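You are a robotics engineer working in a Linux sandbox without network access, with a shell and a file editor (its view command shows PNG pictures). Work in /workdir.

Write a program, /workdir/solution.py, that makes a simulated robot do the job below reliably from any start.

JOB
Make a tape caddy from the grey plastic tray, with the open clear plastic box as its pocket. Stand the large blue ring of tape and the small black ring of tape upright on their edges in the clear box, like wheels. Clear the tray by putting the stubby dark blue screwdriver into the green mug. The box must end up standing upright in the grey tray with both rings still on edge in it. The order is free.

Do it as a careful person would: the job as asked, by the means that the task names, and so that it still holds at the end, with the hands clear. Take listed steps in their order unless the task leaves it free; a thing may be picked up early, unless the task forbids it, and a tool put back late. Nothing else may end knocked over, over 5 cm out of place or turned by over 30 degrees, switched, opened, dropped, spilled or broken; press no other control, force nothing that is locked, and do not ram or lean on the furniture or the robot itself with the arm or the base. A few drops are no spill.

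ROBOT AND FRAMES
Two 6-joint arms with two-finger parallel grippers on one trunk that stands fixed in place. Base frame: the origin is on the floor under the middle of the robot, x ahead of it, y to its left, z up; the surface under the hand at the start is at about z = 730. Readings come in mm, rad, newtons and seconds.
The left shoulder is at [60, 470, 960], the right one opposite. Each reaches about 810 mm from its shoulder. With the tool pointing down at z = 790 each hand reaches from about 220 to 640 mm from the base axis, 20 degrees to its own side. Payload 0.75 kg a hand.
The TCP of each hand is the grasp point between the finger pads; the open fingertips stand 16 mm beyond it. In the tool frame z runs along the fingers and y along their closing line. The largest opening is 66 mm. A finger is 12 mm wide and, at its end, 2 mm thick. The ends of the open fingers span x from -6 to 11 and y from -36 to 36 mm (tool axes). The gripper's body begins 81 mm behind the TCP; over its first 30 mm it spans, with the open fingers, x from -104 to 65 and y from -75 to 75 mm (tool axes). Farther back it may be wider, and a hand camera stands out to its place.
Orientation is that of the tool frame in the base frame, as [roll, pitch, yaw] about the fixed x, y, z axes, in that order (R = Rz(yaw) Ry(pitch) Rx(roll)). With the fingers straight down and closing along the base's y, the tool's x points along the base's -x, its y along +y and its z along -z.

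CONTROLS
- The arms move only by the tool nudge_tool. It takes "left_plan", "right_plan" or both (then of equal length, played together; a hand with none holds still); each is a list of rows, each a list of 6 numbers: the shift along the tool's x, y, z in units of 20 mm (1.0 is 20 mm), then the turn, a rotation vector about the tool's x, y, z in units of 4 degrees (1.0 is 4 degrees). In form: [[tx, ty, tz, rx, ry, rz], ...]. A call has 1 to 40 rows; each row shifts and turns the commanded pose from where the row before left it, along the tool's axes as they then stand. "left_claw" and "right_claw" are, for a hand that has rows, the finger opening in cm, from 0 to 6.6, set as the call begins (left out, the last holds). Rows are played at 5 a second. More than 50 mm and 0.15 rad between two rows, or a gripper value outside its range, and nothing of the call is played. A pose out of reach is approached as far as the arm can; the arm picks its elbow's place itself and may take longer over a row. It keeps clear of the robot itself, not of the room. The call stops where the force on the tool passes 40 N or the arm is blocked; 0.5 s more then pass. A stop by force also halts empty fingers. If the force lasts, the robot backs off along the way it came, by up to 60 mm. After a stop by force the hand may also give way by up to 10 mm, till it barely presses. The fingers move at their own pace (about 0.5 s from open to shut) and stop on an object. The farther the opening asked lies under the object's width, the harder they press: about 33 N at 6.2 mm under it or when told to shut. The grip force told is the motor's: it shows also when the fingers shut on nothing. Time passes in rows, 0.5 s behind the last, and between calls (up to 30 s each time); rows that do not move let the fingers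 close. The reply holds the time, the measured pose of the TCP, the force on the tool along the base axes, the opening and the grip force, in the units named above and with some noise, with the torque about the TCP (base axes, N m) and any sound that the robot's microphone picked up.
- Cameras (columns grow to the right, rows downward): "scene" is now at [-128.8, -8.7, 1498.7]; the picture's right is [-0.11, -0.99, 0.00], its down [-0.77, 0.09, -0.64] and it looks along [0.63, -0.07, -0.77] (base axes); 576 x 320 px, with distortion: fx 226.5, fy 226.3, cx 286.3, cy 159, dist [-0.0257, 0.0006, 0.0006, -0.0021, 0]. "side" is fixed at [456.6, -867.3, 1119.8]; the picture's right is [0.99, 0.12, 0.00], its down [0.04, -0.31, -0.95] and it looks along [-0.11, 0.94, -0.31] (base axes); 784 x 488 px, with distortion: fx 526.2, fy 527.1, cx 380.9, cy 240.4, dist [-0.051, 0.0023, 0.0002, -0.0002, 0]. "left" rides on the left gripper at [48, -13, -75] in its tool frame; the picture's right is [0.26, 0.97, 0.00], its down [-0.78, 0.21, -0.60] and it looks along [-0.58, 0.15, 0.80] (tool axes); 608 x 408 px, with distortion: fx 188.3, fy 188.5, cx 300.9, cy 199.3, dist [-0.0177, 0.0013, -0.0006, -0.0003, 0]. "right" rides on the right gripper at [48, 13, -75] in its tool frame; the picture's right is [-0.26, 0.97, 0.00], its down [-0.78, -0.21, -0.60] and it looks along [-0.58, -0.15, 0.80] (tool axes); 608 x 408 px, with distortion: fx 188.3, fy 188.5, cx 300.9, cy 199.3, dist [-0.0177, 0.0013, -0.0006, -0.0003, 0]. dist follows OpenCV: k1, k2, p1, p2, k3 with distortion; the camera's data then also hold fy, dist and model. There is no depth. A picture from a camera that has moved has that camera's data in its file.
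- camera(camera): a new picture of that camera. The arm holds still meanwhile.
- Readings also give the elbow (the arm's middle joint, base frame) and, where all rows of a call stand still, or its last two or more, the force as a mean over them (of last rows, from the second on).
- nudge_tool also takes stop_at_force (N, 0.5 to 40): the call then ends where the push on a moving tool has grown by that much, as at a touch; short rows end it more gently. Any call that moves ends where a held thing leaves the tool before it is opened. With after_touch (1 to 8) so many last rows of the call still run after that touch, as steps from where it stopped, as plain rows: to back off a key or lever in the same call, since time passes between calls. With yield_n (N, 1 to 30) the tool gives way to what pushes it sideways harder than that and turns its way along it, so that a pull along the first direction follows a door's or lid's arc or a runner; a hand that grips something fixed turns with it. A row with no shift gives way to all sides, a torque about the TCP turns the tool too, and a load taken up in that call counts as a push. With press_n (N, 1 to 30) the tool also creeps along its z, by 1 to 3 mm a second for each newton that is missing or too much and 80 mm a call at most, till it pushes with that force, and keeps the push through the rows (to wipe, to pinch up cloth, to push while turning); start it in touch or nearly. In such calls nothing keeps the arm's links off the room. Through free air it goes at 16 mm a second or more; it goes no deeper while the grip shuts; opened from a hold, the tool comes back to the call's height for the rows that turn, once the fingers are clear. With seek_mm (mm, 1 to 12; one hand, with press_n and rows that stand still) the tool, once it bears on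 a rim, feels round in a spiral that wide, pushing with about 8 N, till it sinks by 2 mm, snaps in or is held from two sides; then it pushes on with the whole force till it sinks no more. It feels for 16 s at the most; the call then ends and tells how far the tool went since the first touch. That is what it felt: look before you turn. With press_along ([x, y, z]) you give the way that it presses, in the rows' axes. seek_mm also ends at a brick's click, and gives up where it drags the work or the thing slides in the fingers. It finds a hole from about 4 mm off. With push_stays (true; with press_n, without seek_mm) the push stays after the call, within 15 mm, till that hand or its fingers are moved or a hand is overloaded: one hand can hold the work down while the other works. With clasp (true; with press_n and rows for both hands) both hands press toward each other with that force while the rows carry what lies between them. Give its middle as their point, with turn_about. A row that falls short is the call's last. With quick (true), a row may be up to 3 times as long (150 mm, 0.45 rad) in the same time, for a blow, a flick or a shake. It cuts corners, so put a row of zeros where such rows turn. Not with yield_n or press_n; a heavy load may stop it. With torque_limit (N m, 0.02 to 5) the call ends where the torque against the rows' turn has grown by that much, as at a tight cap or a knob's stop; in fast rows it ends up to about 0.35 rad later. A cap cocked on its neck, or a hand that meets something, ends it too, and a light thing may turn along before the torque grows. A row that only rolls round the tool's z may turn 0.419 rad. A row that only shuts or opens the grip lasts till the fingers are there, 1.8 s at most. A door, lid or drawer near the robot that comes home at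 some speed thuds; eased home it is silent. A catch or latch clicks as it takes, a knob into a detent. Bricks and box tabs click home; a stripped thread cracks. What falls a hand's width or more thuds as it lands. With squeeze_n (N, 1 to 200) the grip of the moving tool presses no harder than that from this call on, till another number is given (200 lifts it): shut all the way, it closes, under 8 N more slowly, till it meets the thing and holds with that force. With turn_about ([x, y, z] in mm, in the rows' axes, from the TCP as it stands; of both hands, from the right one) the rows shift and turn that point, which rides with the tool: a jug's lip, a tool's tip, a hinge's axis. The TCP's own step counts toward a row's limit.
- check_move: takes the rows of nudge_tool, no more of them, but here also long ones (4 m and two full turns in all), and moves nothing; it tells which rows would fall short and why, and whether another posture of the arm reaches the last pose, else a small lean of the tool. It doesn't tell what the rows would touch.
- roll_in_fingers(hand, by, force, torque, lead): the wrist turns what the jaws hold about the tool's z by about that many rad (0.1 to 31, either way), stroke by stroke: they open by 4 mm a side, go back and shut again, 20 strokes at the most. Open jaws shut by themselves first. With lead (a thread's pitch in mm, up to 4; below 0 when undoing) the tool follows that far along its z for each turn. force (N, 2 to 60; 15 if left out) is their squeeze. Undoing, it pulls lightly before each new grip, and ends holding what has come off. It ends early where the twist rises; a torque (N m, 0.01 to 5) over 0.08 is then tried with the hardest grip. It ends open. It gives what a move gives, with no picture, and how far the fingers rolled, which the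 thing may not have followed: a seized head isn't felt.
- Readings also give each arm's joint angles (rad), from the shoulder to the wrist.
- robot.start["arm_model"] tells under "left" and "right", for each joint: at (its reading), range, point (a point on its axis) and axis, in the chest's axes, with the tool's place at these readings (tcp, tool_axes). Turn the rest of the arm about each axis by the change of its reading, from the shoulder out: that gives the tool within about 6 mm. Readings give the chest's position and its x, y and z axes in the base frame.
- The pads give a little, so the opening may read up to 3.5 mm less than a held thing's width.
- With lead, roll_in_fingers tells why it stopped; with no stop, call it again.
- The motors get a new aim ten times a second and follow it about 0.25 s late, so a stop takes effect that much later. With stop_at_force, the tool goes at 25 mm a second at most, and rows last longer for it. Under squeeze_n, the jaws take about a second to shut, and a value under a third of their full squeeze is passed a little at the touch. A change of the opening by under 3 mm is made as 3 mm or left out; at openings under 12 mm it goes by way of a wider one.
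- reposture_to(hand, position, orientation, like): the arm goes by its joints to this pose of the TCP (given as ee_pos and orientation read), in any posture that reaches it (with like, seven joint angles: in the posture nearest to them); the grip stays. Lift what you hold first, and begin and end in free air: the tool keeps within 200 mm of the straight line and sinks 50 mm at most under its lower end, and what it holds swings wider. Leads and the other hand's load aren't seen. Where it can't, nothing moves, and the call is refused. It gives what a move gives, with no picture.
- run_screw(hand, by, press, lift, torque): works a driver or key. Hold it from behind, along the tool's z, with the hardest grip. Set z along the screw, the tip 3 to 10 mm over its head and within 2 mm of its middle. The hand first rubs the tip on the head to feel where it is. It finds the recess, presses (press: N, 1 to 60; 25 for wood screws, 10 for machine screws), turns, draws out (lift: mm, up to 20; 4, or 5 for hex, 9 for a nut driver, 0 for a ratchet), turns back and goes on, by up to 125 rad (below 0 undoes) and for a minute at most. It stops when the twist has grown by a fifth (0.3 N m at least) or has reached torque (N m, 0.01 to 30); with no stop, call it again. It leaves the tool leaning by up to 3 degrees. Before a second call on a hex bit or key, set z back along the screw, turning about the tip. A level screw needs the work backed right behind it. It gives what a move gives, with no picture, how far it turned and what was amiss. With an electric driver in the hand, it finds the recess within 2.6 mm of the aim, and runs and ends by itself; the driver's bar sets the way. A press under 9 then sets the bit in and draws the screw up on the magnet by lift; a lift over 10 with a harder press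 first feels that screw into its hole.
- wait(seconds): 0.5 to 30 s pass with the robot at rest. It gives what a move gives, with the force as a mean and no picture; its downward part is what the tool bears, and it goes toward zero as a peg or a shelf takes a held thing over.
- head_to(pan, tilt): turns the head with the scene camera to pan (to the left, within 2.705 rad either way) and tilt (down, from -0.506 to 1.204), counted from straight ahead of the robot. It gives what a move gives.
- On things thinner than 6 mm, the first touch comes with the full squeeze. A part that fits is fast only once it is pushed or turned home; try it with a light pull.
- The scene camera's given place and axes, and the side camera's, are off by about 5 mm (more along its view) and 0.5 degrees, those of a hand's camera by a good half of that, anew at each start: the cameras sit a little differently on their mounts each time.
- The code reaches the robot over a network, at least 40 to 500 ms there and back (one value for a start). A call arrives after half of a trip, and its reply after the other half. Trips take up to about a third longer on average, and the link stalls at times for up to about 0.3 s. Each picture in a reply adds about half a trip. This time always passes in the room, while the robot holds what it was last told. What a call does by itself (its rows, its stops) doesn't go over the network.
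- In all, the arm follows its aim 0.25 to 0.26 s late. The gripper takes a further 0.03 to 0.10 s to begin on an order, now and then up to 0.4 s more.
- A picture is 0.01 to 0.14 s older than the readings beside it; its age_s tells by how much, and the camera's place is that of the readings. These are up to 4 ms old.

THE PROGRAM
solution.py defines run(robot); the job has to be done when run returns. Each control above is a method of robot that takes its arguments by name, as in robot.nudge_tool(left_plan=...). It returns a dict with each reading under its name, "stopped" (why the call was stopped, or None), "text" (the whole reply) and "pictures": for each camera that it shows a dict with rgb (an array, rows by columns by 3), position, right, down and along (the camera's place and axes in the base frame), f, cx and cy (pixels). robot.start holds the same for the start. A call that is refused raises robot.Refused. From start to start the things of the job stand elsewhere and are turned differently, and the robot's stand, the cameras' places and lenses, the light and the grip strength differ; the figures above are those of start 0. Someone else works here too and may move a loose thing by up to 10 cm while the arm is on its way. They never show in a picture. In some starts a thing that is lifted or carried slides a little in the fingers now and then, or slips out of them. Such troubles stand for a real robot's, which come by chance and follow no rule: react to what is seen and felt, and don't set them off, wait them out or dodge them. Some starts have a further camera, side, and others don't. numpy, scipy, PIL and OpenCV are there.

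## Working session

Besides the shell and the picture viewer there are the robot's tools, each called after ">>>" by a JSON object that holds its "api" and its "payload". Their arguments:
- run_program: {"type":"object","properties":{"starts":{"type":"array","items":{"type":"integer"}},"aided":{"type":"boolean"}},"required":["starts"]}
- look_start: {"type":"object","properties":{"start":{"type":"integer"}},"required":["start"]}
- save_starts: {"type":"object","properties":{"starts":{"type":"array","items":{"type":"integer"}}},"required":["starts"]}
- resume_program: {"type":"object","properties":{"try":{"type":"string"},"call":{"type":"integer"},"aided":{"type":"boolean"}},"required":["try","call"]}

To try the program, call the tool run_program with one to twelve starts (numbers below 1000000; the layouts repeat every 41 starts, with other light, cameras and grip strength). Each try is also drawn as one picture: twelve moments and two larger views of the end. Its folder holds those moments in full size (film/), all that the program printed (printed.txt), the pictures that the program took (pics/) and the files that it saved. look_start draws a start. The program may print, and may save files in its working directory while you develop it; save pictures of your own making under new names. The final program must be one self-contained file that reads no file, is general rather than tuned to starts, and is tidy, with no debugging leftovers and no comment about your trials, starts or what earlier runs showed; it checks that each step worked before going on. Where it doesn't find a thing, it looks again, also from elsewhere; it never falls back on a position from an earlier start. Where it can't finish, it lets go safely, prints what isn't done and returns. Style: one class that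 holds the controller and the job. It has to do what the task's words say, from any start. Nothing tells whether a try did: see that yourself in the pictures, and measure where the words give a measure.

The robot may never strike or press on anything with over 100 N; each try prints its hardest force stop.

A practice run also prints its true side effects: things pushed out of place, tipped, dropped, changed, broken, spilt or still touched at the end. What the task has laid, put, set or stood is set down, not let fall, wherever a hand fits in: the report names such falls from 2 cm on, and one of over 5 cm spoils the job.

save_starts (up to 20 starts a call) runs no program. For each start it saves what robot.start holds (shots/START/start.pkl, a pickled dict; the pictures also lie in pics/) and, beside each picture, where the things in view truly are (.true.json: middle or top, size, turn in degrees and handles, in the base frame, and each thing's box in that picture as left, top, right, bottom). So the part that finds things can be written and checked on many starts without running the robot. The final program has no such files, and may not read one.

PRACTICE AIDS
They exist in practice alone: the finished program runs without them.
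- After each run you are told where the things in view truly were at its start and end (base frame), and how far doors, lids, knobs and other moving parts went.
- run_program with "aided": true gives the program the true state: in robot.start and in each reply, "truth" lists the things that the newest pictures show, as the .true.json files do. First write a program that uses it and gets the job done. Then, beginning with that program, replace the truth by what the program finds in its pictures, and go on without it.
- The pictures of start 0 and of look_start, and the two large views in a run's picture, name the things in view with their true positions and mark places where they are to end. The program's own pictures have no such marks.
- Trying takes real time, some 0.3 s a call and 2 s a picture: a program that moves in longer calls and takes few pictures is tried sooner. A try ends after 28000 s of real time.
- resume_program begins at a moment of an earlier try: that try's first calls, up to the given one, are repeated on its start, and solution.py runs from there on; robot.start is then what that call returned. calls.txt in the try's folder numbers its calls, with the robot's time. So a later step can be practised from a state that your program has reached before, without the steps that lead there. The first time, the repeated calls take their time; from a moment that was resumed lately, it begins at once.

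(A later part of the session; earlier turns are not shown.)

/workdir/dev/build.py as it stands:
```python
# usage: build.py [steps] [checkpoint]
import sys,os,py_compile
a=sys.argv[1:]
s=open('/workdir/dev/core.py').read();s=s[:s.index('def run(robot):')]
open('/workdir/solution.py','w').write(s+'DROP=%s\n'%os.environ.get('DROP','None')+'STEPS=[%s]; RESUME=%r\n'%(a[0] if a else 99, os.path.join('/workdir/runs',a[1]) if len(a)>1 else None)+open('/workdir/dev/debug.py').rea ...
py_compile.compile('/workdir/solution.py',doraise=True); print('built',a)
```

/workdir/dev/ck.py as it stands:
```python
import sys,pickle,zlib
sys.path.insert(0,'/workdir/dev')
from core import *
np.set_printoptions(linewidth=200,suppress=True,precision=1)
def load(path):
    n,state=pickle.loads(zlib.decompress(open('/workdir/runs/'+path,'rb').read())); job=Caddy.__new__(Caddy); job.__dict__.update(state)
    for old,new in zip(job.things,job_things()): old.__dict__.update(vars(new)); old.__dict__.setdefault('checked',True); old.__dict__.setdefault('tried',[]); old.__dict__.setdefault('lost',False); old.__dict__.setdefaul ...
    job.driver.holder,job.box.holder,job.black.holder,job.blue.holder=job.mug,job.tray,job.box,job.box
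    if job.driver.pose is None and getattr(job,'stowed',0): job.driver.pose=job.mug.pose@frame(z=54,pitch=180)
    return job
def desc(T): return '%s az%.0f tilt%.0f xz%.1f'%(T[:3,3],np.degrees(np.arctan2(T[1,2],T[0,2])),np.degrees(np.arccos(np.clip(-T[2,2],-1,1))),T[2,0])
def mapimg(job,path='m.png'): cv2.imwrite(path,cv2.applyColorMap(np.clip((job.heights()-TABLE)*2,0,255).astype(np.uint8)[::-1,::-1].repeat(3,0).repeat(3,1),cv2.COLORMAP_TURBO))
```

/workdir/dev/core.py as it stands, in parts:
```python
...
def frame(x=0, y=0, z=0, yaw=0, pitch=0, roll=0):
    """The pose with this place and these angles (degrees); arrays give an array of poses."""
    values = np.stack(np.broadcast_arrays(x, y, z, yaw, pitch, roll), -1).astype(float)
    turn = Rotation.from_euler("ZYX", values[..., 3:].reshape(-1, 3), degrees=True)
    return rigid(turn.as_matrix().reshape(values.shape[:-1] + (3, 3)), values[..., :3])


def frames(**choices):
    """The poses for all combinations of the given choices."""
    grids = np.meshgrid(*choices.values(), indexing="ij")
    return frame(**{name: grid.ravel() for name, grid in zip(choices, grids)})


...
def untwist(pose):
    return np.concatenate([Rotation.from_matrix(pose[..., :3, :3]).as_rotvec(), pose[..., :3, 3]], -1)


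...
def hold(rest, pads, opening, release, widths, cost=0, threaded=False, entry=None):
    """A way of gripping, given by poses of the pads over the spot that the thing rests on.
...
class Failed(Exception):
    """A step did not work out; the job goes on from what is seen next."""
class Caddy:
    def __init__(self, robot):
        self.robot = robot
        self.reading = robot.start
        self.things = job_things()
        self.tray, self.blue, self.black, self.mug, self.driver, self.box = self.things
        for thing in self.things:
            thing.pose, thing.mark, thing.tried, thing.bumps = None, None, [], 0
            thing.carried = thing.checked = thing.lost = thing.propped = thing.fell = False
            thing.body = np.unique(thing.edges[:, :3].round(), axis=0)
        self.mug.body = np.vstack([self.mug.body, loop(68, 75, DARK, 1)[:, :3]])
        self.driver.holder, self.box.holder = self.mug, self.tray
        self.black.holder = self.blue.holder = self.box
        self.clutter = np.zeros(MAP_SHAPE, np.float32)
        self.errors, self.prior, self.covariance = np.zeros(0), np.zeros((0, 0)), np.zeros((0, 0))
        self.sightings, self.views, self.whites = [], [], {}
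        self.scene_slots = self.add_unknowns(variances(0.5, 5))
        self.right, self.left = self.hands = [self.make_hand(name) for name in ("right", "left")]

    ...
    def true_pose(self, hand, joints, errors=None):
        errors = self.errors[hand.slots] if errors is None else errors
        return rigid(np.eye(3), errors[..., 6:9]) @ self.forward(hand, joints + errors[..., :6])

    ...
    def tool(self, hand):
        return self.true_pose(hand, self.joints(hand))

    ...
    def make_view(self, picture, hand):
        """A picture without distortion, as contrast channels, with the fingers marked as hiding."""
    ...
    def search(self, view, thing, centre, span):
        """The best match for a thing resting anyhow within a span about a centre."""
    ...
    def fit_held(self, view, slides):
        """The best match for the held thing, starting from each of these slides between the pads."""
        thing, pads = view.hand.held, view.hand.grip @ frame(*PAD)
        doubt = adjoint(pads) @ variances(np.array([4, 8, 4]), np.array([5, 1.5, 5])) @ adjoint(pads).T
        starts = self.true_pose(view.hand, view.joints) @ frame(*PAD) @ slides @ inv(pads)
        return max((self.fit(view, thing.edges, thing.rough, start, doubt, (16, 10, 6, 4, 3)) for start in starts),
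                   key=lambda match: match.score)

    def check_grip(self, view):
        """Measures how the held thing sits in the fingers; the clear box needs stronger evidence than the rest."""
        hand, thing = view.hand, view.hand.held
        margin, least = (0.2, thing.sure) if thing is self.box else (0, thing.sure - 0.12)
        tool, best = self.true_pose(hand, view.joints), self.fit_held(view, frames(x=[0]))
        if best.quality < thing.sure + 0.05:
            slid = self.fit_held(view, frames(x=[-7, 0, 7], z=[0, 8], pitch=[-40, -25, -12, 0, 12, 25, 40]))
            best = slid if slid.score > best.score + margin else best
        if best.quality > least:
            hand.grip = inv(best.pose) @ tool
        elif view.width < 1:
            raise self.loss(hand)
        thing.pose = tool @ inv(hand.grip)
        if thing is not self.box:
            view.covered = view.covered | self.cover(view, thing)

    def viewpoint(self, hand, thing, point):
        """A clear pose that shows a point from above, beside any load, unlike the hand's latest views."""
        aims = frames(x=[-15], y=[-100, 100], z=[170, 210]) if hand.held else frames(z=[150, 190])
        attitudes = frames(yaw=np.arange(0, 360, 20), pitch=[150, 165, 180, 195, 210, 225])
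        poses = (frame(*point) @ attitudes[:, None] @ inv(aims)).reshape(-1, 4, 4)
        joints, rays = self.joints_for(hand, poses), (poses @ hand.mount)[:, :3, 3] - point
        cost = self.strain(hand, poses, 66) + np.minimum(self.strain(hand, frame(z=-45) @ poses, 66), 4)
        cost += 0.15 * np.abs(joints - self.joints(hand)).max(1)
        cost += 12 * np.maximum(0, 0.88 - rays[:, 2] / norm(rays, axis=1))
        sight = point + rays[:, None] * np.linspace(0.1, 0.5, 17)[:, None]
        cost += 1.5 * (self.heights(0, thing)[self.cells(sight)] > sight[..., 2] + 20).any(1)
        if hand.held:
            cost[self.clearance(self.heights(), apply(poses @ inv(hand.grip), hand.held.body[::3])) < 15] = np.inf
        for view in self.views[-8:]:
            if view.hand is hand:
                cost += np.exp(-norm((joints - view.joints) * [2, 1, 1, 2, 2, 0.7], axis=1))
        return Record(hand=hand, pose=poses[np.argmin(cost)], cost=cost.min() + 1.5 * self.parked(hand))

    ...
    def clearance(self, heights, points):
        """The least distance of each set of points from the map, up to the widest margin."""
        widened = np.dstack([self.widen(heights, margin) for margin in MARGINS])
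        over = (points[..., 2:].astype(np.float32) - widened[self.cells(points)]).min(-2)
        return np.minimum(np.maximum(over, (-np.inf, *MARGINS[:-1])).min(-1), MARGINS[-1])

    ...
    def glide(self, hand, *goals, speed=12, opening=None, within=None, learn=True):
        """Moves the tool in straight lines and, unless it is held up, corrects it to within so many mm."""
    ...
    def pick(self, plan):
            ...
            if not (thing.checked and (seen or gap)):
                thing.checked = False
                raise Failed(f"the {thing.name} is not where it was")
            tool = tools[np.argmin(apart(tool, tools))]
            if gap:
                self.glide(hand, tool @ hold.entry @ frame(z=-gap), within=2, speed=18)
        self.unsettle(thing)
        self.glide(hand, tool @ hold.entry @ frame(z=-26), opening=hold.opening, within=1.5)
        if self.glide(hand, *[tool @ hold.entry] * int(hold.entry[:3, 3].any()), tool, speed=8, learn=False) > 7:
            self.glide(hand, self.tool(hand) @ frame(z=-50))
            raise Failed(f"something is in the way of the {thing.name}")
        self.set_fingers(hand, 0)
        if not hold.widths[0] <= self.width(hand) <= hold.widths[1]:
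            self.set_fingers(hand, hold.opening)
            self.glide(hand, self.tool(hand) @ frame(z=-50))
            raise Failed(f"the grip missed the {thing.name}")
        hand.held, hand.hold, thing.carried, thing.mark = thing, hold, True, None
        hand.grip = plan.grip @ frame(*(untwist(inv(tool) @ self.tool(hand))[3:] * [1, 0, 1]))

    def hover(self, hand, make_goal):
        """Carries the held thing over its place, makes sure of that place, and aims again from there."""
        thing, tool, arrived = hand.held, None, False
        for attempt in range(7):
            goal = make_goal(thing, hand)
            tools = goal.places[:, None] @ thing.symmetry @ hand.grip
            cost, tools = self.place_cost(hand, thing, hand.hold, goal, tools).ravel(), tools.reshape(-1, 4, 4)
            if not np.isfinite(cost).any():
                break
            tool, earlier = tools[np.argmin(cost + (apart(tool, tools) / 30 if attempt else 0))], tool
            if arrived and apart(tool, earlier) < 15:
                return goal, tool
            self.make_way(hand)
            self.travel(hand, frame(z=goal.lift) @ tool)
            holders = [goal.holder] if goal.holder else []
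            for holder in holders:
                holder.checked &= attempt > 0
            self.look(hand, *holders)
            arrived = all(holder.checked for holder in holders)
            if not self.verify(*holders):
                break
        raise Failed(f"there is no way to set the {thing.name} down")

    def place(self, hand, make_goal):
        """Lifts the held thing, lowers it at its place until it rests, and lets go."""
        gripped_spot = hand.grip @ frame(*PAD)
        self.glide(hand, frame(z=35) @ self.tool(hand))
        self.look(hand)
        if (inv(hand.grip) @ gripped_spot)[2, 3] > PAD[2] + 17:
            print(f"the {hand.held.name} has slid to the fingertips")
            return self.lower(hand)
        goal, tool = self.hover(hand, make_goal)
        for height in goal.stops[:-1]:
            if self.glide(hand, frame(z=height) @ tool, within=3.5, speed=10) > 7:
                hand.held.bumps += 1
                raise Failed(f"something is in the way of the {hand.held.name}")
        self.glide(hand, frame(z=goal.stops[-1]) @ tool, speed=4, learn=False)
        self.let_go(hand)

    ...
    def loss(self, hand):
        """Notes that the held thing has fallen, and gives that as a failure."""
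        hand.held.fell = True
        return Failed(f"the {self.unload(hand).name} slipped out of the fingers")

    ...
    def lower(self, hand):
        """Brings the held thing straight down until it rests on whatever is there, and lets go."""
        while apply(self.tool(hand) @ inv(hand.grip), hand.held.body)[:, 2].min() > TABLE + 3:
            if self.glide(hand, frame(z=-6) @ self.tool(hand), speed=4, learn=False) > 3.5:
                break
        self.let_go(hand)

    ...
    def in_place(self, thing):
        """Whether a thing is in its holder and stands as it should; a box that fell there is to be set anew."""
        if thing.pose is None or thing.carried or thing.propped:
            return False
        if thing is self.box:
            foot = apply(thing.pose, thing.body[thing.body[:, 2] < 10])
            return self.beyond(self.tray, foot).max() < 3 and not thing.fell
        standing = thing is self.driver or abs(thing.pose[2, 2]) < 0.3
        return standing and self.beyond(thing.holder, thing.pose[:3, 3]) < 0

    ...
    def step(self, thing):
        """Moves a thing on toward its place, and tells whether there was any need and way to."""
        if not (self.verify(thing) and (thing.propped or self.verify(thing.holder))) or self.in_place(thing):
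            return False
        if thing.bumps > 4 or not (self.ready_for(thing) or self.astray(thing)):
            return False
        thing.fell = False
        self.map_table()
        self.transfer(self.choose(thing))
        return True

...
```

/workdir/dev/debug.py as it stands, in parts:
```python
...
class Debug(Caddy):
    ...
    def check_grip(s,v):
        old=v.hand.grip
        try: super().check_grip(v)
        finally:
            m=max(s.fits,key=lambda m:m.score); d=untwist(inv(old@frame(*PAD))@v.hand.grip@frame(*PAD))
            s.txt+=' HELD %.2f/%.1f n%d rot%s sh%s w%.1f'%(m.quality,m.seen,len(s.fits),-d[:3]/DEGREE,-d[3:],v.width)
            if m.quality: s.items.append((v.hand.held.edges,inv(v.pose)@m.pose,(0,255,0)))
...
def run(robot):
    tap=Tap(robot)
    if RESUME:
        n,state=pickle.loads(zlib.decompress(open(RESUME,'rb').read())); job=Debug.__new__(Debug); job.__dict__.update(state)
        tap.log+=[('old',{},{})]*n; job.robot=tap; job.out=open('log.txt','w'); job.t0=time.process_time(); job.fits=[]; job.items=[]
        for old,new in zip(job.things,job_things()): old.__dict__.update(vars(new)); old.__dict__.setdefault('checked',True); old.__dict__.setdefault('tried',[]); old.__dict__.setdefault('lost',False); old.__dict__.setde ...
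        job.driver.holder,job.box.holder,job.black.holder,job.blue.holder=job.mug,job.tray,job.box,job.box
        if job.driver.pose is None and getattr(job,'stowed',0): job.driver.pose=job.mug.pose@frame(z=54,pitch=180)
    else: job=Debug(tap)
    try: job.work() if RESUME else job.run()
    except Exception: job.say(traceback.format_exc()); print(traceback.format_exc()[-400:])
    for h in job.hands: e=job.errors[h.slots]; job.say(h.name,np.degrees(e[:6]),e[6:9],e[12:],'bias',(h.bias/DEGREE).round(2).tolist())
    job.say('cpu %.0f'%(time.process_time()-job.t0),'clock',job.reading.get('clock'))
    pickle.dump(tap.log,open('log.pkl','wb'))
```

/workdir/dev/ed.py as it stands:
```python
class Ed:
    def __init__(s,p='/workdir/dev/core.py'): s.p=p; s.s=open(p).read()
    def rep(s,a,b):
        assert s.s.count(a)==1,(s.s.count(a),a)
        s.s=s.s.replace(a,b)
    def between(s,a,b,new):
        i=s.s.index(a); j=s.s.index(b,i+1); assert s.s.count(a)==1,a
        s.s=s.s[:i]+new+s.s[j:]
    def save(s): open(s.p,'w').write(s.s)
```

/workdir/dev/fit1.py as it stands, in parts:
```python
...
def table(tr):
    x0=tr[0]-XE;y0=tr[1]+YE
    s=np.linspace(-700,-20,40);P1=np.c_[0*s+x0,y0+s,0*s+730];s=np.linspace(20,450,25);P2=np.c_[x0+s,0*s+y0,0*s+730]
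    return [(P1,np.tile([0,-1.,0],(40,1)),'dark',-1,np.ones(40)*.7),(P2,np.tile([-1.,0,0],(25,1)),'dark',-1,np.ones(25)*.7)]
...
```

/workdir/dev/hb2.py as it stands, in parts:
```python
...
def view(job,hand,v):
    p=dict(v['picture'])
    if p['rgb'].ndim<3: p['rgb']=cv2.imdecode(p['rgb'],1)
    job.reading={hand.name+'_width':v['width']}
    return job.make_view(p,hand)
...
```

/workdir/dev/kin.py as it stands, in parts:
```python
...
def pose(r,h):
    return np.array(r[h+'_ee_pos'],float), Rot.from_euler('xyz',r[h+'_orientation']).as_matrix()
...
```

View /workdir/dev/m.png

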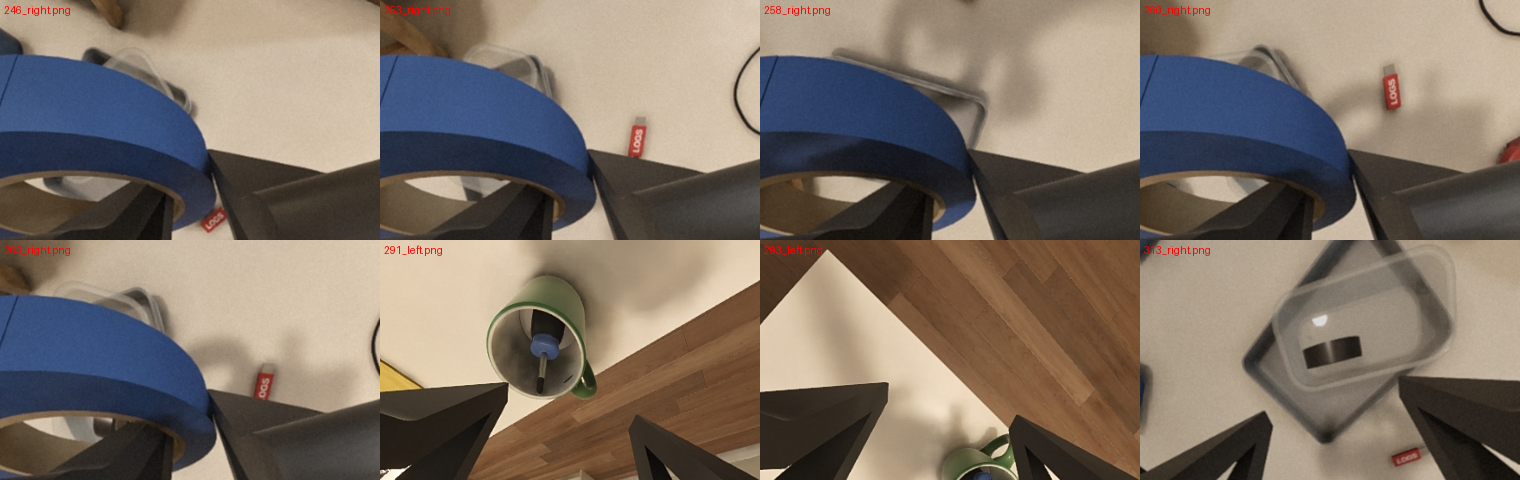

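```bash
cd /workdir/dev; python3 - <<'E'
from ed import Ed
e=Ed('core.py')
e.rep("""        if hand.held:
            cost[self.clearance(""","""        if hand.held:
            cost += 4 * ((inv(poses) @ np.r_[point, 1])[:, 1] * inv(hand.grip)[1, 3] > 1500)
            cost[self.clearance(""")
e.rep("thing.lost = thing.propped = thing.fell = False","thing.lost = thing.propped = thing.unplanned = False")
e.rep("        hand.held.fell = True\n","        hand.held.unplanned = True\n")
e.rep("< 3 and not thing.fell","< 3 and not thing.unplanned")
e.rep("        thing.fell = False\n","        thing.unplanned = False\n")
e.rep("a box that fell there is to be set anew.","a box that got there by mishap does not count.")
e.rep('''whatever is there, and lets go."""
''','''whatever is there, and lets go."""
        hand.held.unplanned = True
''')
e.rep("""            self.glide(hand, self.tool(hand) @ frame(z=-50))
            raise Failed(f"something is in the way of the {thing.name}")
""","""            raise self.back_off(hand, thing, f"something is in the way of the {thing.name}")
""")
e.rep("""            self.glide(hand, self.tool(hand) @ frame(z=-50))
            raise Failed(f"the grip missed the {thing.name}")
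""","""            raise self.back_off(hand, thing, f"the grip missed the {thing.name}")
""")
e.rep('''    def hover(self, hand, make_goal):''','''    def back_off(self, hand, thing, reason):
        """Draws the hand back from a grip that went wrong, and gives that as a failure."""
        thing.bumps += 1
        self.glide(hand, self.tool(hand) @ frame(z=-50))
        return Failed(reason)

    def hover(self, hand, make_goal):''')
e.rep("thing.bumps > 4","thing.bumps > 5")
e.save()
E
sed -i "s/setdefault('fell',False)/setdefault('unplanned',False)/" debug.py; grep -n "fell\b" core.py; awk 'length>120' core.py; cp core.py bak/core_046.py; python3 build.py
```

```text
built []
```

>>> {"api": "run_program", "payload": {"starts": [231,216,128,155,106,217], "aided": true}}

```text
start 231: the program ran to its end; ended at 438 s after 182 calls; force stops 0; side effects: none; picture: runs/046_start231/film.png
truly, at the start (base frame, mm): masking tape middle [365.0, 49.0, 742.0], turned 19.0 degrees; spares box top [353.0, -333.0, 734.0], turned 179.0 degrees; insulating tape middle [495.0, -355.0, 739.0], turned 17.0 degrees; stubby screwdriver middle [610.0, -200.0, 750.0], turned 180.0 degrees; mug middle [553.0, 276.0, 777.0], turned 97.0 degrees; spares box middle [353.0, -333.0, 760.0], turned 179.0 degrees; ball tray top [610.0, -200.0, 734.0], turned -90.0 degrees; sponge middle [545.0, 80.0, 746.0]; lid middle [350.0, -500.0, 748.0], turned 180.0 degrees; ball tube cap middle [660.0, 20.0, 868.0], turned 180.0 degrees
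truly, at the end (base frame, mm): masking tape middle [610.0, -206.0, 794.0], turned 175.0 degrees; spares box top [604.0, -194.0, 738.0], turned -5.0 degrees; insulating tape middle [606.0, -179.0, 769.0], turned -4.0 degrees; stubby screwdriver middle [561.0, 265.0, 784.0], turned 61.0 degrees; mug middle [552.0, 275.0, 777.0], turned 98.0 degrees; spares box middle [604.0, -194.0, 764.0], turned -5.0 degrees; ball tray top [610.0, -201.0, 734.0], turned -90.0 degrees; lid middle [350.0, -500.0, 748.0], turned 180.0 degrees
truly, parts that move: glue gun trigger slides from 0 (shut) to 7 (open) mm: -0 at the start, -0 to -0 on the way, -0 at the end

start 216: the program ran to its end; ended at 513 s after 216 calls; force stops 0; side effects: none; picture: runs/046_start216/film.png
truly, at the start (base frame, mm): masking tape middle [412.0, -15.0, 742.0], turned 71.0 degrees; spares box top [345.0, -277.0, 734.0], turned 159.0 degrees; insulating tape middle [450.0, -408.0, 739.0], turned -9.0 degrees; stubby screwdriver middle [660.0, -250.0, 750.0], turned 180.0 degrees; mug middle [640.0, 204.0, 777.0], turned -147.0 degrees; spares box middle [345.0, -277.0, 760.0], turned 159.0 degrees; ball tray top [660.0, -250.0, 734.0], turned -90.0 degrees; sponge middle [595.0, 30.0, 746.0]; ball tube cap middle [710.0, -30.0, 868.0], turned 180.0 degrees
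truly, at the end (base frame, mm): masking tape middle [670.0, -263.0, 792.0], turned -179.0 degrees; spares box top [658.0, -249.0, 738.0], turned -3.0 degrees; insulating tape middle [630.0, -234.0, 769.0], turned 177.0 degrees; stubby screwdriver middle [663.0, 211.0, 784.0], turned -5.0 degrees; mug middle [640.0, 204.0, 777.0], turned -147.0 degrees; spares box middle [658.0, -249.0, 764.0], turned -3.0 degrees; lid middle [400.0, -550.0, 748.0], turned 180.0 degrees
truly, parts that move: top pedestal drawer slides from 0 (shut) to 455 (open) mm: 0 at the start, 0 to 0 on the way, 0 at the end
the black ring has moved
something is in the way of the black ring
something is in the way of the black ring
something is in the way of the black ring
something is in the way of the black ring
the black ring slipped out of the fingers

start 128: the program ran to its end; ended at 552 s after 206 calls; force stops 0; side effects: none; picture: runs/046_start128/film.png
truly, at the start (base frame, mm): masking tape middle [364.0, 10.0, 742.0], turned -22.0 degrees; spares box top [411.0, -330.0, 734.0], turned 114.0 degrees; insulating tape middle [586.0, -450.0, 739.0], turned -86.0 degrees; stubby screwdriver middle [660.0, -200.0, 750.0], turned 180.0 degrees; mug middle [574.0, 236.0, 777.0], turned -94.0 degrees; spares box middle [411.0, -330.0, 760.0], turned 114.0 degrees; ball tray top [660.0, -200.0, 734.0], turned -90.0 degrees; lid middle [400.0, -500.0, 748.0], turned 180.0 degrees; sponge middle [595.0, 80.0, 746.0]
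truly, at the end (base frame, mm): masking tape middle [660.0, -200.0, 792.0], turned 175.0 degrees; spares box top [662.0, -186.0, 738.0], turned -5.0 degrees; insulating tape middle [636.0, -451.0, 739.0], turned -75.0 degrees; stubby screwdriver middle [655.0, 258.0, 784.0], turned 16.0 degrees; mug middle [644.0, 239.0, 777.0], turned -90.0 degrees; spares box middle [662.0, -186.0, 764.0], turned -5.0 degrees; ball tray top [665.0, -189.0, 734.0], turned -92.0 degrees; lid middle [400.0, -500.0, 748.0], turned 180.0 degrees
truly, parts that move: top pedestal drawer slides from 0 (shut) to 455 (open) mm: 0 at the start, 0 to 0 on the way, 0 at the end; space bar slides from 0 (shut) to 1 (open) mm: -0 at the start, -0 to -0 on the way, -0 at the end; laptop lid turns from 0 (shut) to 135 (open) degrees: 122.3 at the start, 122.3 to 122.3 on the way, 122.3 at the end
something is in the way of the black ring
something is in the way of the black ring
something is in the way of the black ring
something is in the way of the black ring
something is in the way of the black ring
something is in the way of the black ring
not done: the black ring is not seen to stand in the box

start 155: the program ran to its end; ended at 610 s after 243 calls; force stops 0; side effects: none; picture: runs/046_start155/film.png
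truly, at the start (base frame, mm): masking tape middle [283.0, 66.0, 742.0], turned -81.0 degrees; spares box top [297.0, -146.0, 734.0], turned 171.0 degrees; insulating tape middle [508.0, -304.0, 739.0], turned -77.0 degrees; stubby screwdriver middle [610.0, -50.0, 750.0], turned 180.0 degrees; mug middle [442.0, 410.0, 777.0], turned -144.0 degrees; spares box middle [297.0, -146.0, 760.0], turned 171.0 degrees; ball tray top [610.0, -50.0, 734.0], turned -90.0 degrees; sponge middle [545.0, 230.0, 746.0]; ball tube cap middle [660.0, 170.0, 868.0], turned 180.0 degrees; ball tube middle [660.0, 170.0, 797.0], turned 180.0 degrees; lid middle [350.0, -350.0, 748.0], turned 180.0 degrees; ball tray middle [610.0, -50.0, 746.0], turned -90.0 degrees
truly, at the end (base frame, mm): masking tape middle [607.0, -37.0, 792.0], turned 1.0 degrees; spares box top [609.0, -52.0, 738.0], turned 3.0 degrees; insulating tape middle [610.0, -66.0, 769.0], turned -2.0 degrees; stubby screwdriver middle [452.0, 425.0, 783.0], turned 129.0 degrees; mug middle [442.0, 410.0, 777.0], turned -144.0 degrees; spares box middle [609.0, -52.0, 764.0], turned 3.0 degrees; ball tray top [611.0, -50.0, 734.0], turned -90.0 degrees; lid middle [350.0, -350.0, 748.0], turned 180.0 degrees
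truly, parts that move: space bar slides from 0 (shut) to 1 (open) mm: -0 at the start, -0 to -0 on the way, -0 at the end
there is no way to set the blue ring down
there is no way to set the blue ring down
something is in the way of the blue ring

start 106: the program ran to its end; ended at 494 s after 191 calls; force stops 0; side effects: none; picture: runs/046_start106/film.png
truly, at the start (base frame, mm): masking tape middle [275.0, 37.0, 742.0], turned -4.0 degrees; spares box top [317.0, -192.0, 734.0], turned 137.0 degrees; insulating tape middle [461.0, -285.0, 739.0], turned -64.0 degrees; stubby screwdriver middle [610.0, -150.0, 750.0], turned 180.0 degrees; mug middle [595.0, 277.0, 777.0], turned -26.0 degrees; spares box middle [317.0, -192.0, 760.0], turned 137.0 degrees; ball tray top [610.0, -150.0, 734.0], turned -90.0 degrees; lid middle [350.0, -450.0, 748.0], turned 180.0 degrees; sponge middle [545.0, 130.0, 746.0]; ball tube cap middle [660.0, 70.0, 868.0], turned 180.0 degrees; usb stick middle [586.0, -325.0, 734.0], turned -110.0 degrees; ball tray middle [610.0, -150.0, 746.0], turned -90.0 degrees
truly, at the end (base frame, mm): masking tape middle [612.0, -157.0, 792.0], turned 177.0 degrees; spares box top [613.0, -146.0, 738.0], turned -4.0 degrees; insulating tape middle [631.0, -133.0, 769.0], turned 177.0 degrees; stubby screwdriver middle [584.0, 291.0, 784.0], turned 52.0 degrees; mug middle [595.0, 277.0, 777.0], turned -26.0 degrees; spares box middle [613.0, -146.0, 764.0], turned -4.0 degrees; ball tray top [613.0, -151.0, 734.0], turned -90.0 degrees; lid middle [350.0, -450.0, 748.0], turned 180.0 degrees
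the box has moved

start 217: the program ran to its end; ended at 488 s after 170 calls; force stops 0; side effects: none; picture: runs/046_start217/film.png
truly, at the start (base frame, mm): masking tape middle [402.0, -13.0, 742.0], turned -47.0 degrees; spares box top [373.0, -283.0, 734.0], turned -140.0 degrees; insulating tape middle [514.0, -433.0, 739.0], turned -112.0 degrees; stubby screwdriver middle [660.0, -250.0, 750.0], turned 180.0 degrees; mug middle [630.0, 214.0, 777.0], turned -16.0 degrees; spares box middle [373.0, -283.0, 760.0], turned -140.0 degrees; ball tray top [660.0, -250.0, 734.0], turned -90.0 degrees; sponge middle [595.0, 30.0, 746.0]; ball tube cap middle [710.0, -30.0, 868.0], turned 180.0 degrees; lid middle [400.0, -550.0, 748.0], turned 180.0 degrees
truly, at the end (base frame, mm): masking tape middle [659.0, -269.0, 792.0], turned 155.0 degrees; spares box top [662.0, -257.0, 738.0], turned -13.0 degrees; insulating tape middle [683.0, -246.0, 769.0], turned 167.0 degrees; stubby screwdriver middle [619.0, 224.0, 784.0], turned 35.0 degrees; mug middle [630.0, 214.0, 777.0], turned -16.0 degrees; spares box middle [662.0, -257.0, 764.0], turned -13.0 degrees; ball tray top [660.0, -251.0, 734.0], turned -90.0 degrees; lid middle [400.0, -550.0, 748.0], turned 180.0 degrees
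truly, parts that move: top pedestal drawer slides from 0 (shut) to 455 (open) mm: 0 at the start, 0 to 0 on the way, 0 at the end
```

```bash
cd /workdir/runs; for s in 128 216; do echo == $s; grep -E "PLAN black|FAILED|glide|est" 046_start$s/log.txt | awk '/PLAN black/{p=1} p' | grep -B4 -E "FAILED some" | grep -E "glide|FAILED" | awk 'NR%4==1||NR%4==2' | sed -e 's/  */ /g' | cut -c1-150 | head -12; grep "PLAN black" 046_start$s/log.txt | sed -e 's/  */ /g' | cut -c1-120; done; grep -E "est" 046_start128/log.txt | awk '$1>100 && $1<135' | sed -e 's/  */ /g' | cut -c1-130 | tail -4
```

```text
== 128
108 glide r [ 570.6 -402.9 768.5] az-72 tilt34 xz0.6 err [-0.6 -0.5 -1.7] [ 0.1 0.1 -0.3] n2 F [-15.3 -6.5 5.2] w 65.4
109 glide r [ 583.8 -443.3 748. ] az-72 tilt34 xz0.6 err [4.8 2.8 7.5] [1.1 0.1 0.7] n1 F [-11.1 -2.7 2.2] w 65.4
120 glide r [ 576.7 -496.8 768.5] az72 tilt34 xz0.6 err [-0.1 -0.4 -0. ] [ 0.4 -0. -0. ] n1 F [-15.2 2.9 6.2] w 65.4
121 glide r [ 589.9 -456.4 748. ] az72 tilt34 xz0.6 err [ 4. -17.3 6.5] [-1.9 -0.3 1.7] n1 F [-13.8 -9. 14.3] w 65.4
134 glide r [ 568.1 -415.1 768.5] az-48 tilt34 xz0.6 err [1.9 0.4 1.6] [0.1 0.1 0.2] n4 F [-3.5 -2.8 -4.8] w 65.4
135 glide r [ 596.5 -446.7 748. ] az-48 tilt34 xz0.6 err [-0.6 13.2 5.5] [ 0.9 -0.1 -0.9] n1 F [-16.2 4.8 13.9] w 65.4
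147 glide r [ 585. -493.2 768.5] az60 tilt34 xz0.6 err [0.5 0.6 0.4] [ 0. -0.1 -0.2] n2 F [-14.4 2. 5.7] w 65.4
148 glide r [ 606.3 -456.4 748. ] az60 tilt34 xz0.6 err [ 2.2 -17.2 6. ] [-1.4 -0.9 1.1] n1 F [-19.2 -8.2 13.8] w 65.4
188 glide r [ 578.5 -415.7 771.9] az-36 tilt30 xz0.5 err [-0.6 1.2 -1.1] [-0.2 -0.4 0.1] n1 F [-12.4 -2. 6.1] w 66.0
189 glide r [ 611.7 -439.8 748.4] az-36 tilt30 xz0.5 err [-0.4 8.6 5.2] [ 0.6 -0.6 0.9] n1 F [-22.1 1.5 12.6] w 66.0
200 glide r [ 592. -474.9 771.9] az48 tilt30 xz0.5 err [-0.4 0.4 -0.8] [-0.3 -0.2 0.2] n1 F [-15.5 0.9 6.5] w 66.0
201 glide r [ 619.5 -444.4 748.4] az48 tilt30 xz0.5 err [ 2.1 -13.3 4.7] [-1.2 -0.5 0.3] n1 F [-18.7 -4.2 11.9] w 66.0
102 PLAN black ring right table hold 2 cost 2.34 [ 581.9 -442.8 748. ] az-72 tilt34 xz0.6 cpu 41
113 PLAN black ring right table hold 2 cost 2.65 [ 586.9 -455.7 748. ] az72 tilt34 xz0.6 cpu 46
125 PLAN black ring right table hold 2 cost 3.38 [ 590.3 -446.5 748. ] az-48 tilt34 xz0.6 cpu 52
139 PLAN black ring right table hold 2 cost 3.83 [ 601.6 -459.7 748. ] az60 tilt34 xz0.6 cpu 58
182 PLAN black ring right table hold 2 cost 9.14 [ 601.7 -437.8 748.4] az-36 tilt30 xz0.5 cpu 67
193 PLAN black ring right table hold 2 cost 9.49 [ 615.9 -447.1 748.4] az48 tilt30 xz0.5 cpu 73
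== 216
113 glide r [ 543.7 -420.1 782.9] az-48 tilt34 xz0.6 err [ 0.1 -0. -0.4] [ 0.2 -0. -0.2] n1 F [12.4 4. -9.9] w 59.8
118 glide r [ 518.7 -412.8 774.2] az-75 tilt56 xz-0.8 err [ 5.6 -0.2 18.1] [-0.8 -1.2 0.1] n1 F [-15.5 -4.7 24.2] w 53.1
123 glide r [ 518.7 -412.8 774.2] az-75 tilt56 xz-0.8 err [ 4.7 -0.1 18.3] [-0.9 -1.1 0.3] n1 F [-16.8 -5.8 27.3] w 53.1
123 PLACE FAILED something is in the way of the black ring
128 PLACE FAILED something is in the way of the black ring
129 glide r [ 524.4 -411.6 827.8] az-75 tilt57 xz-0.8 err [1. 1.2 0.9] [-0.1 0.3 0.1] n1 F [13.3 5.5 -9.6] w 53.1
100 PLAN black ring right table hold 2 cost 1.18 [ 454. -404.1 748. ] az-96 tilt34 xz0.6 cpu 42
105 PLAN black ring right table hold 2 cost 1.26 [ 524.9 -417.1 748. ] az-48 tilt34 xz0.6 cpu 48
139 PLAN black ring right table hold 2 cost 1.61 [ 466.7 -422.9 748.4] az168 tilt30 xz0.5 cpu 74
163 PLAN black ring right final hold 0 cost 1.70 [ 469.3 -418.8 790.9] az89 tilt0 xz-0.0 cpu 81
119 est [ 592. -449.7 739.7] z-axis -129.1 0.1 x-yaw 17.2 | true [593.0, -455.0, 739.0] -73.0 0 [730.0, 749.0]
125 est [ 595. -451.7 739.8] z-axis -140.1 0.0 x-yaw 22.8 | true [599.0, -453.0, 739.0] -77.0 0 [730.0, 749.0]
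128 est [ 601.5 -451.2 739.7] z-axis 156.4 0.1 x-yaw 34.4 | true [599.0, -453.0, 739.0] -77.0 0 [730.0, 749.0]
130 est [ 601.2 -451.9 739.8] z-axis 154.9 0.1 x-yaw 41.5 | true [599.0, -453.0, 739.0] -77.0 0 [730.0, 749.0]
```

```bash
cd /workdir/runs; for d in 034_start128 046_start128; do grep -E "^ *[0-9]+ right " $d/log.txt | cut -c1-110; done; grep -A12 "PLAN black" 034_start128/log.txt | grep -E "PLAN|glide|fingers" | sed -e 's/  */ /g' | cut -c1-140 | head -6; echo; awk '$1>=102 && $1<=110' 046_start128/log.txt | grep -vE "STEP|PLAN" | sed -e 's/  */ /g' | cut -c1-140; python3 - <<'E'
import glob,re,numpy as np
np.set_printoptions(linewidth=200,suppress=True,precision=1)
R=[]
for d in sorted(glob.glob('/workdir/runs/03[3-9]*')+glob.glob('/workdir/runs/04*')):
    try: t=open(d+'/log.txt').read()
    except: continue
    for p in re.split(r'\n(?= *\d+ STEP)',t):
        m=re.search(r'PLAN black ring (\w+) (\w+) hold 2',p)
        if not m: continue
        g=re.search(r'glide . \[ *(\S+) +(\S+) +(74[78]\S*) *\] az(\S+) tilt(\d+) \S+ err \[(.*?)\].*F \[(.*?)\]',p)
        if g: R.append((d[14:],float(g[1]),float(g[2]),float(g[4]),np.array(g[6].split(),float)))
E=np.array([r[4] for r in R]); print(len(E),'z err pct',np.percentile(E[:,2],[5,25,50,75,90,95]))
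for r in R:
    if np.linalg.norm(r[4])>5.5 and '046_start128' not in r[0]: print(*r)
E
```

```text
737 right [-1.4 -0.5 -0.4  3.7  3.1 -0.8] [ 7.7 -1.6 -2.2] [ 2.9 -0.3 -5. ] bias [[-0.37, 0.04, 0.46, -0.0, -0
206 right [-1.  -0.5 -0.6  3.8  3.4 -0.8] [ 1.4  4.1 -1.8] [ 1.4 -1.9 -1.6] bias [[0.06, -0.34, 0.41, 0.14, -0

102 look r ['box'] tra 0.95/0.9 blu~ 0.61/0.5 mug~ 0.99/0.4 [box?45 0.72/0.9] box* 0.71/0.9
102 est [ 664. -179.6 734.1] z-axis -103.8 0.0 x-yaw -4.8 | true [662.0, -186.0, 764.0] -5.0 0 [734.0, 795.0]
103 travel r [ 565.5 -392.3 826.7] az-72 tilt34 xz0.6 err [ 0. -0.2 1.3] q [ 23 53 69 -41 63 -68] rows 16 w 65.4
104 look r ['bla'] bla* 0.99/1.0
104 est [ 585.9 -449.4 739.6] z-axis 140.6 0.0 x-yaw 5.0 | true [586.0, -450.0, 739.0] -86.0 0 [730.0, 749.0]
105 glide r [ 568.2 -394.9 780.1] az-72 tilt34 xz0.6 err [-0.8 -1.1 -1.7] [ 0.2 -0.3 0.1] n1 F [-12. -3.5 5. ] w 65.4
106 look r ['bla'] bla* 1.00/1.0
106 est [ 585.9 -449.9 739.8] z-axis 139.1 0.1 x-yaw 6.8 | true [586.0, -450.0, 739.0] -86.0 0 [730.0, 749.0]
108 glide r [ 570.6 -402.9 768.5] az-72 tilt34 xz0.6 err [-0.6 -0.5 -1.7] [ 0.1 0.1 -0.3] n2 F [-15.3 -6.5 5.2] w 65.4
109 glide r [ 583.8 -443.3 748. ] az-72 tilt34 xz0.6 err [4.8 2.8 7.5] [1.1 0.1 0.7] n1 F [-11.1 -2.7 2.2] w 65.4
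110 glide r [ 579. -414.2 796.9] az-70 tilt34 xz0.6 err [1.1 0.8 0.7] [-0. 0. 0.2] n1 F [18.3 5.5 -8.3] w 65.4
110 FAILED something is in the way of the black ring
107 z err pct [-0.7 -0.3  0.2  1.4  3.4  5.5]
033_start95 535.7 -280.9 -36.0 [-2.7  4.9 -0.7]
034_start108 492.6 -348.0 -48.0 [-2.2  6.4  0.2]
035_start128 579.8 -443.5 -60.0 [ 2.  12.   6.2]
035_start128 589.3 -454.0 72.0 [  3.5 -16.4   6.1]
035_start128 595.3 -444.2 -84.0 [2.9 1.4 5.4]
039_start75 576.7 -401.0 -60.0 [2.6 7.8 1.8]
042_start161 596.5 -438.8 -60.0 [-0.1 12.9  3.2]
042_start161 603.1 -450.5 72.0 [  0.5 -12.1   3.3]
```

```bash
cd /workdir/runs; awk '$1>=108 && $1<=124' 046_start216/log.txt | grep -vE "STEP|PLAN" | sed -e 's/  */ /g' -e 's/F \[.*\] w/w/' | cut -c1-135; cd 046_start216; ls o1[0-2]*.jpg | tr '\n' ' '
```

```text
108 glide r [ 509.4 -382.5 780.1] az-48 tilt34 xz0.6 err [-1.2 -0.6 -1.1] [-0.4 0. -0.3] n1 w 66.0
109 look r ['bla'] bla* 0.99/1.0
109 est [ 547.2 -424.9 739.6] z-axis 150.8 0.0 x-yaw 7.5 | true [543.0, -422.0, 739.0] -9.0 0 [730.0, 749.0]
110 glide r [ 514.1 -388.1 768.5] az-48 tilt34 xz0.6 err [-0.9 -0.3 -1. ] [-0. -0.3 -0.2] n1 w 66.0
111 glide r [ 542.6 -419.7 748. ] az-48 tilt34 xz0.6 err [-0.3 -0.8 0.3] [-0.1 -0.1 0. ] n1 w 66.0
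112 fingers 0 59.8 [ 543.7 -420.1 747.9]
113 glide r [ 543.7 -420.1 782.9] az-48 tilt34 xz0.6 err [ 0.1 -0. -0.4] [ 0.2 -0. -0.2] n1 w 59.8
114 look r [] HELD 0.99/0.8 n1 rot[-0.4 0.1 -0.2] sh[ 0.9 -0.6 -0.7] w59.8
114 est [ 547.9 -425.2 775.3] z-axis 52.4 0.5 x-yaw 132.5 | true [544.0, -423.0, 774.0] -8.0 0 [764.0, 784.0]
116 travel r [ 518.7 -412.8 797.2] az-75 tilt56 xz-0.8 err [ 0.5 -0.2 -0.8] q [ 27 59 77 -55 76 136] rows 57 w 53.1
117 look r [] HELD 0.56/0.8 n43 rot[-0. -0. 0.] sh[-0. -0. -0.] w53.1
117 est [ 521.1 -420.5 790.3] z-axis 104.7 90.4 x-yaw 103.5 | true [516.0, -416.0, 765.0] -170.0 87 [721.0, 808.0]
118 glide r [ 518.7 -412.8 774.2] az-75 tilt56 xz-0.8 err [ 5.6 -0.2 18.1] [-0.8 -1.2 0.1] n1 w 53.1
118 PLACE FAILED something is in the way of the black ring
119 glide r [ 524.4 -413. 827.3] az-75 tilt57 xz-0.8 err [ 0.2 0.4 -0.9] [-0.1 0.2 0.3] n1 w 53.1
120 look r [] HELD 0.31/0.8 n43 rot[-0. -0. 0.] sh[-0. -0. -0.] w53.1
120 est [ 526.5 -420.5 820.6] z-axis 105.6 91.1 x-yaw 143.1 | true [522.0, -415.0, 795.0] -168.0 87 [752.0, 838.0]
121 travel r [ 518.7 -412.8 797.2] az-75 tilt56 xz-0.8 err [ 0. 1.4 -3.4] q [ 27 59 77 -55 75 136] rows 3 w 53.1
122 look r [] HELD 0.31/0.7 n43 rot[-0. -0. 0.] sh[-0. -0. -0.] w53.1
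122 est [ 520.5 -419.3 787.5] z-axis 105.0 89.5 x-yaw -131.8 | true [516.0, -414.0, 762.0] -171.0 86 [718.0, 805.0]
123 glide r [ 518.7 -412.8 774.2] az-75 tilt56 xz-0.8 err [ 4.7 -0.1 18.3] [-0.9 -1.1 0.3] n1 w 53.1
123 PLACE FAILED something is in the way of the black ring
124 glide r [ 523.4 -412.9 827.5] az-74 tilt57 xz-0.8 err [ 0.9 -1. 0.9] [ 0. -0.1 0.1] n1 w 53.1
o100.jpg o102.jpg o104.jpg o107.jpg o109.jpg o114.jpg o117.jpg o120.jpg o122.jpg o125.jpg o127.jpg 
```

```bash
cd /workdir/dev; cat ../runs/0[34]*/log.txt | grep -oE "HELD [0-9.]+/[0-9.]+ .* w-?[01]\.[0-9]$" | awk '{print $2,$NF}' | sort | tr '\n' ';'; echo; python3 - <<'E'
from ed import Ed
e=Ed('core.py')
e.between('''        margin, least = (0.2''','''        thing.pose = tool @ inv(hand.grip)''','''        if view.width < 1:
            raise self.loss(hand)
        margin, least = (0.2, thing.sure) if thing is self.box else (0, thing.sure - 0.12)
        tool, best = self.true_pose(hand, view.joints), self.fit_held(view, frames(x=[0]))
        for slides, enough in ((frames(x=[-7, 0, 7], z=[0, 8], pitch=[-40, -25, -12, 0, 12, 25, 40]), 0.05),
                               (frames(x=[-20, -10, 0, 10, 20], z=[0, 12, 24], pitch=[-20, 0, 20]), -0.12)):
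            if best.quality < thing.sure + enough:
                slid = self.fit_held(view, slides)
                best = slid if slid.score > best.score + margin else best
        if best.quality > least:
            hand.grip = inv(best.pose) @ tool
''')
e.rep('''        if self.glide(hand, *[tool @ hold.entry] * int(hold.entry[:3, 3].any()), tool, speed=8, learn=False) > 7:
''','''        path = self.clear_of_table(hand, tool @ hold.entry, tool) if hold.entry[:3, 3].any() else [tool]
        if self.glide(hand, *path, speed=8, learn=False) > 7:
''')
e.rep("untwist(inv(tool) @ self.tool(hand))[3:] * [1, 0, 1]))","untwist(inv(path[-1]) @ self.tool(hand))[3:] * [1, 0, 1]))")
e.rep('''    def back_off(self''','''    def clear_of_table(self, hand, start, end):
        """Goes down to the start of a low slide, and gives the slide, raised if the fingertips met the table."""
        self.glide(hand, start, speed=8, learn=False)
        held_up = (self.tool(hand) - start)[2, 3]
        return frame(z=min(held_up + 2, 10) * (held_up > 2)) @ np.array([start, end])

    def back_off(self''')
e.rep('''                hand.held.bumps += 1
''','''                hand.held.bumps += 1
                if not goal.holder:
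                    return self.lower(hand)
''')
e.save()
E
sed -i "s/            m=max(s.fits,key=lambda m:m.score); d=/            m=max(s.fits+[NO_MATCH],key=lambda m:m.score); d=/" debug.py
python3 - <<'E'
import pickle,cv2,glob,sys
from ck import *
job=load('046_start216/'+sorted(glob.glob('/workdir/runs/046_start216/ck105.pkl'))[0].split('/')[-1]); L=pickle.load(open('/workdir/runs/046_start216/log.pkl','rb'))
h=job.right; h.held=job.black; job.reading=L[112][2]; T=job.tool(h); G=job.black.holds[2].grips
h.grip=G[1]
for n in (114,117,120,122):
    p=dict(L[n][2]['pictures']['right']); p['rgb']=cv2.imdecode(p['rgb'],1); job.reading=L[n-1][2]
    job.check_grip(job.make_view(p,h)); print(n,job.black.pose[:3,3],[t['centre'] for t in L[n][2]['truth'] if t['name']=='insulating tape'])
E
python3 hb2.py core; awk 'length>120' core.py
```

```text
114 [ 548.1 -424.9  775.4] [[544.0, -423.0, 774.0]]
117 [ 520.3 -417.8  766.1] [[516.0, -416.0, 765.0]]
120 [ 526.1 -417.9  796.5] [[522.0, -415.0, 795.0]]
122 [ 520.  -416.1  763.3] [[516.0, -414.0, 762.0]]
fit 254 pos pct [ 4.7  8.1  9.9 16.9] yaw [0.8 2.3 3.5 5.8] tilt [ 1.   2.5  4.3 12.5]
nominal 254 pos pct [ 4.5  7.8 10.2 14.6] yaw [1.2 2.4 3.  4.2] tilt [ 1.2  2.7 12.5 18.8]
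('034_start125', 96, 0) fit [16.  4.  3.  1.  1.] nom [12.  2.  0.  2. -2.]
('034_start125', 99, 1) fit [11.  6.  2.  0.  1.] nom [13.  7.  2. -3.  1.]
('034_start128', 63, 6) fit [-4.  3.  1.  2. -8.] nom [-6. -1. -1.  1. -1.]
('034_start128', 67, 7) fit [-7. -1. -2.  2.  8.] nom [-4. -4. -4.  2. 14.]
('034_start128', 119, 6) fit [ -7.   3.  -0.   2. -13.] nom [-7. -1. -2.  2. -6.]
('034_start128', 122, 7) fit [-2. -7. -2.  3. 12.] nom [ 2. -5. -4.  3. 19.]
```

```bash
cd /workdir/runs; awk '/PLAN blue/{p=1} p' 046_start155/log.txt | grep -E "PLAN|FAILED|look|travel" | sed -e 's/  */ /g' -e 's/ err .* q / q /' -e 's/ rows.*//' | cut -c1-135 | sed -n '1p;5,14p'; awk '/PLAN blue/{p=1} p' 046_start155/log.txt | grep -B2 "FAILED some" | sed -e 's/  */ /g' | cut -c1-135 | head -3;  grep "PLAN blue" 046_start155/log.txt | sed -e 's/  */ /g' | cut -c1-100; cd ../dev; cp core.py bak/core_047.py; python3 build.py
```

```text
147 PLAN blue ring right final hold 1 cost 7.72 [265.9 20.8 749.7] az156 tilt32 xz0.5 cpu 51
161 look r [] HELD 0.96/0.6 n1 rot[-1.4 0. 1.2] sh[-1.6 -1.3 -2.7] w20.2
163 travel r [636.2 -42. 909.5] az66 tilt71 xz-0.6 q [ 27 67 44 83 35 -148]
164 look r ['box'] HELD 0.96/0.6 n1 rot[ 1.6 5.8 -1.2] sh[1.2 0.9 2.4] w18.7 [box?45 0.00/0.0]
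166 travel r [ 280. -499.9 1080. ] az0 tilt0 xz-0.0 q [ -7 -14 100 -1 94 -3]
168 travel l [508. -11.9 840.4] az-20 tilt45 xz0.7 q [-54 61 55 45 33 115]
169 look l ['box'] tra 0.99/0.7 bla 1.00/1.0 [box?45 0.58/0.7] box 0.57/0.7
171 travel l [ 280. 440.1 1080. ] az0 tilt0 xz-0.0 q [ -8 -15 100 -1 93 -7]
173 travel r [619. -45.6 919.8] az67 tilt82 xz-0.3 q [ 27 65 54 109 42 167]
174 look r ['box'] HELD 0.97/0.6 n1 rot[-1.7 5.8 -1.2] sh[0.9 0. 0.1] w18.2 [box?45 0.00/0.0]
174 PLACE FAILED there is no way to set the blue ring down
206 glide r [ 444.8 -198.5 835.4] az-137 tilt12 xz0.2 err [-1.3 -2.2 -7.3] [-0.1 0.2 0.3] n1 F [2. 2.9 5.3] w 65.8
207 glide r [ 451.3 -193.5 876.9] az-137 tilt12 xz0.2 err [ 2.4 0.2 -2.2] [ 0.1 -0.7 -0.2] n1 F [ 0.1 -1.5 -7.9] w 65.8
207 FAILED something is in the way of the blue ring
147 PLAN blue ring right final hold 1 cost 7.72 [265.9 20.8 749.7] az156 tilt32 xz0.5 cpu 51
194 PLAN blue ring right final hold 0 cost 2.51 [ 445.9 -197.8 835.4] az-137 tilt12 xz0.2 cpu 71
209 PLAN blue ring right final hold 0 cost 2.99 [ 429.3 -212.7 836.6] az43 tilt12 xz-0.2 cpu 73
built []
```

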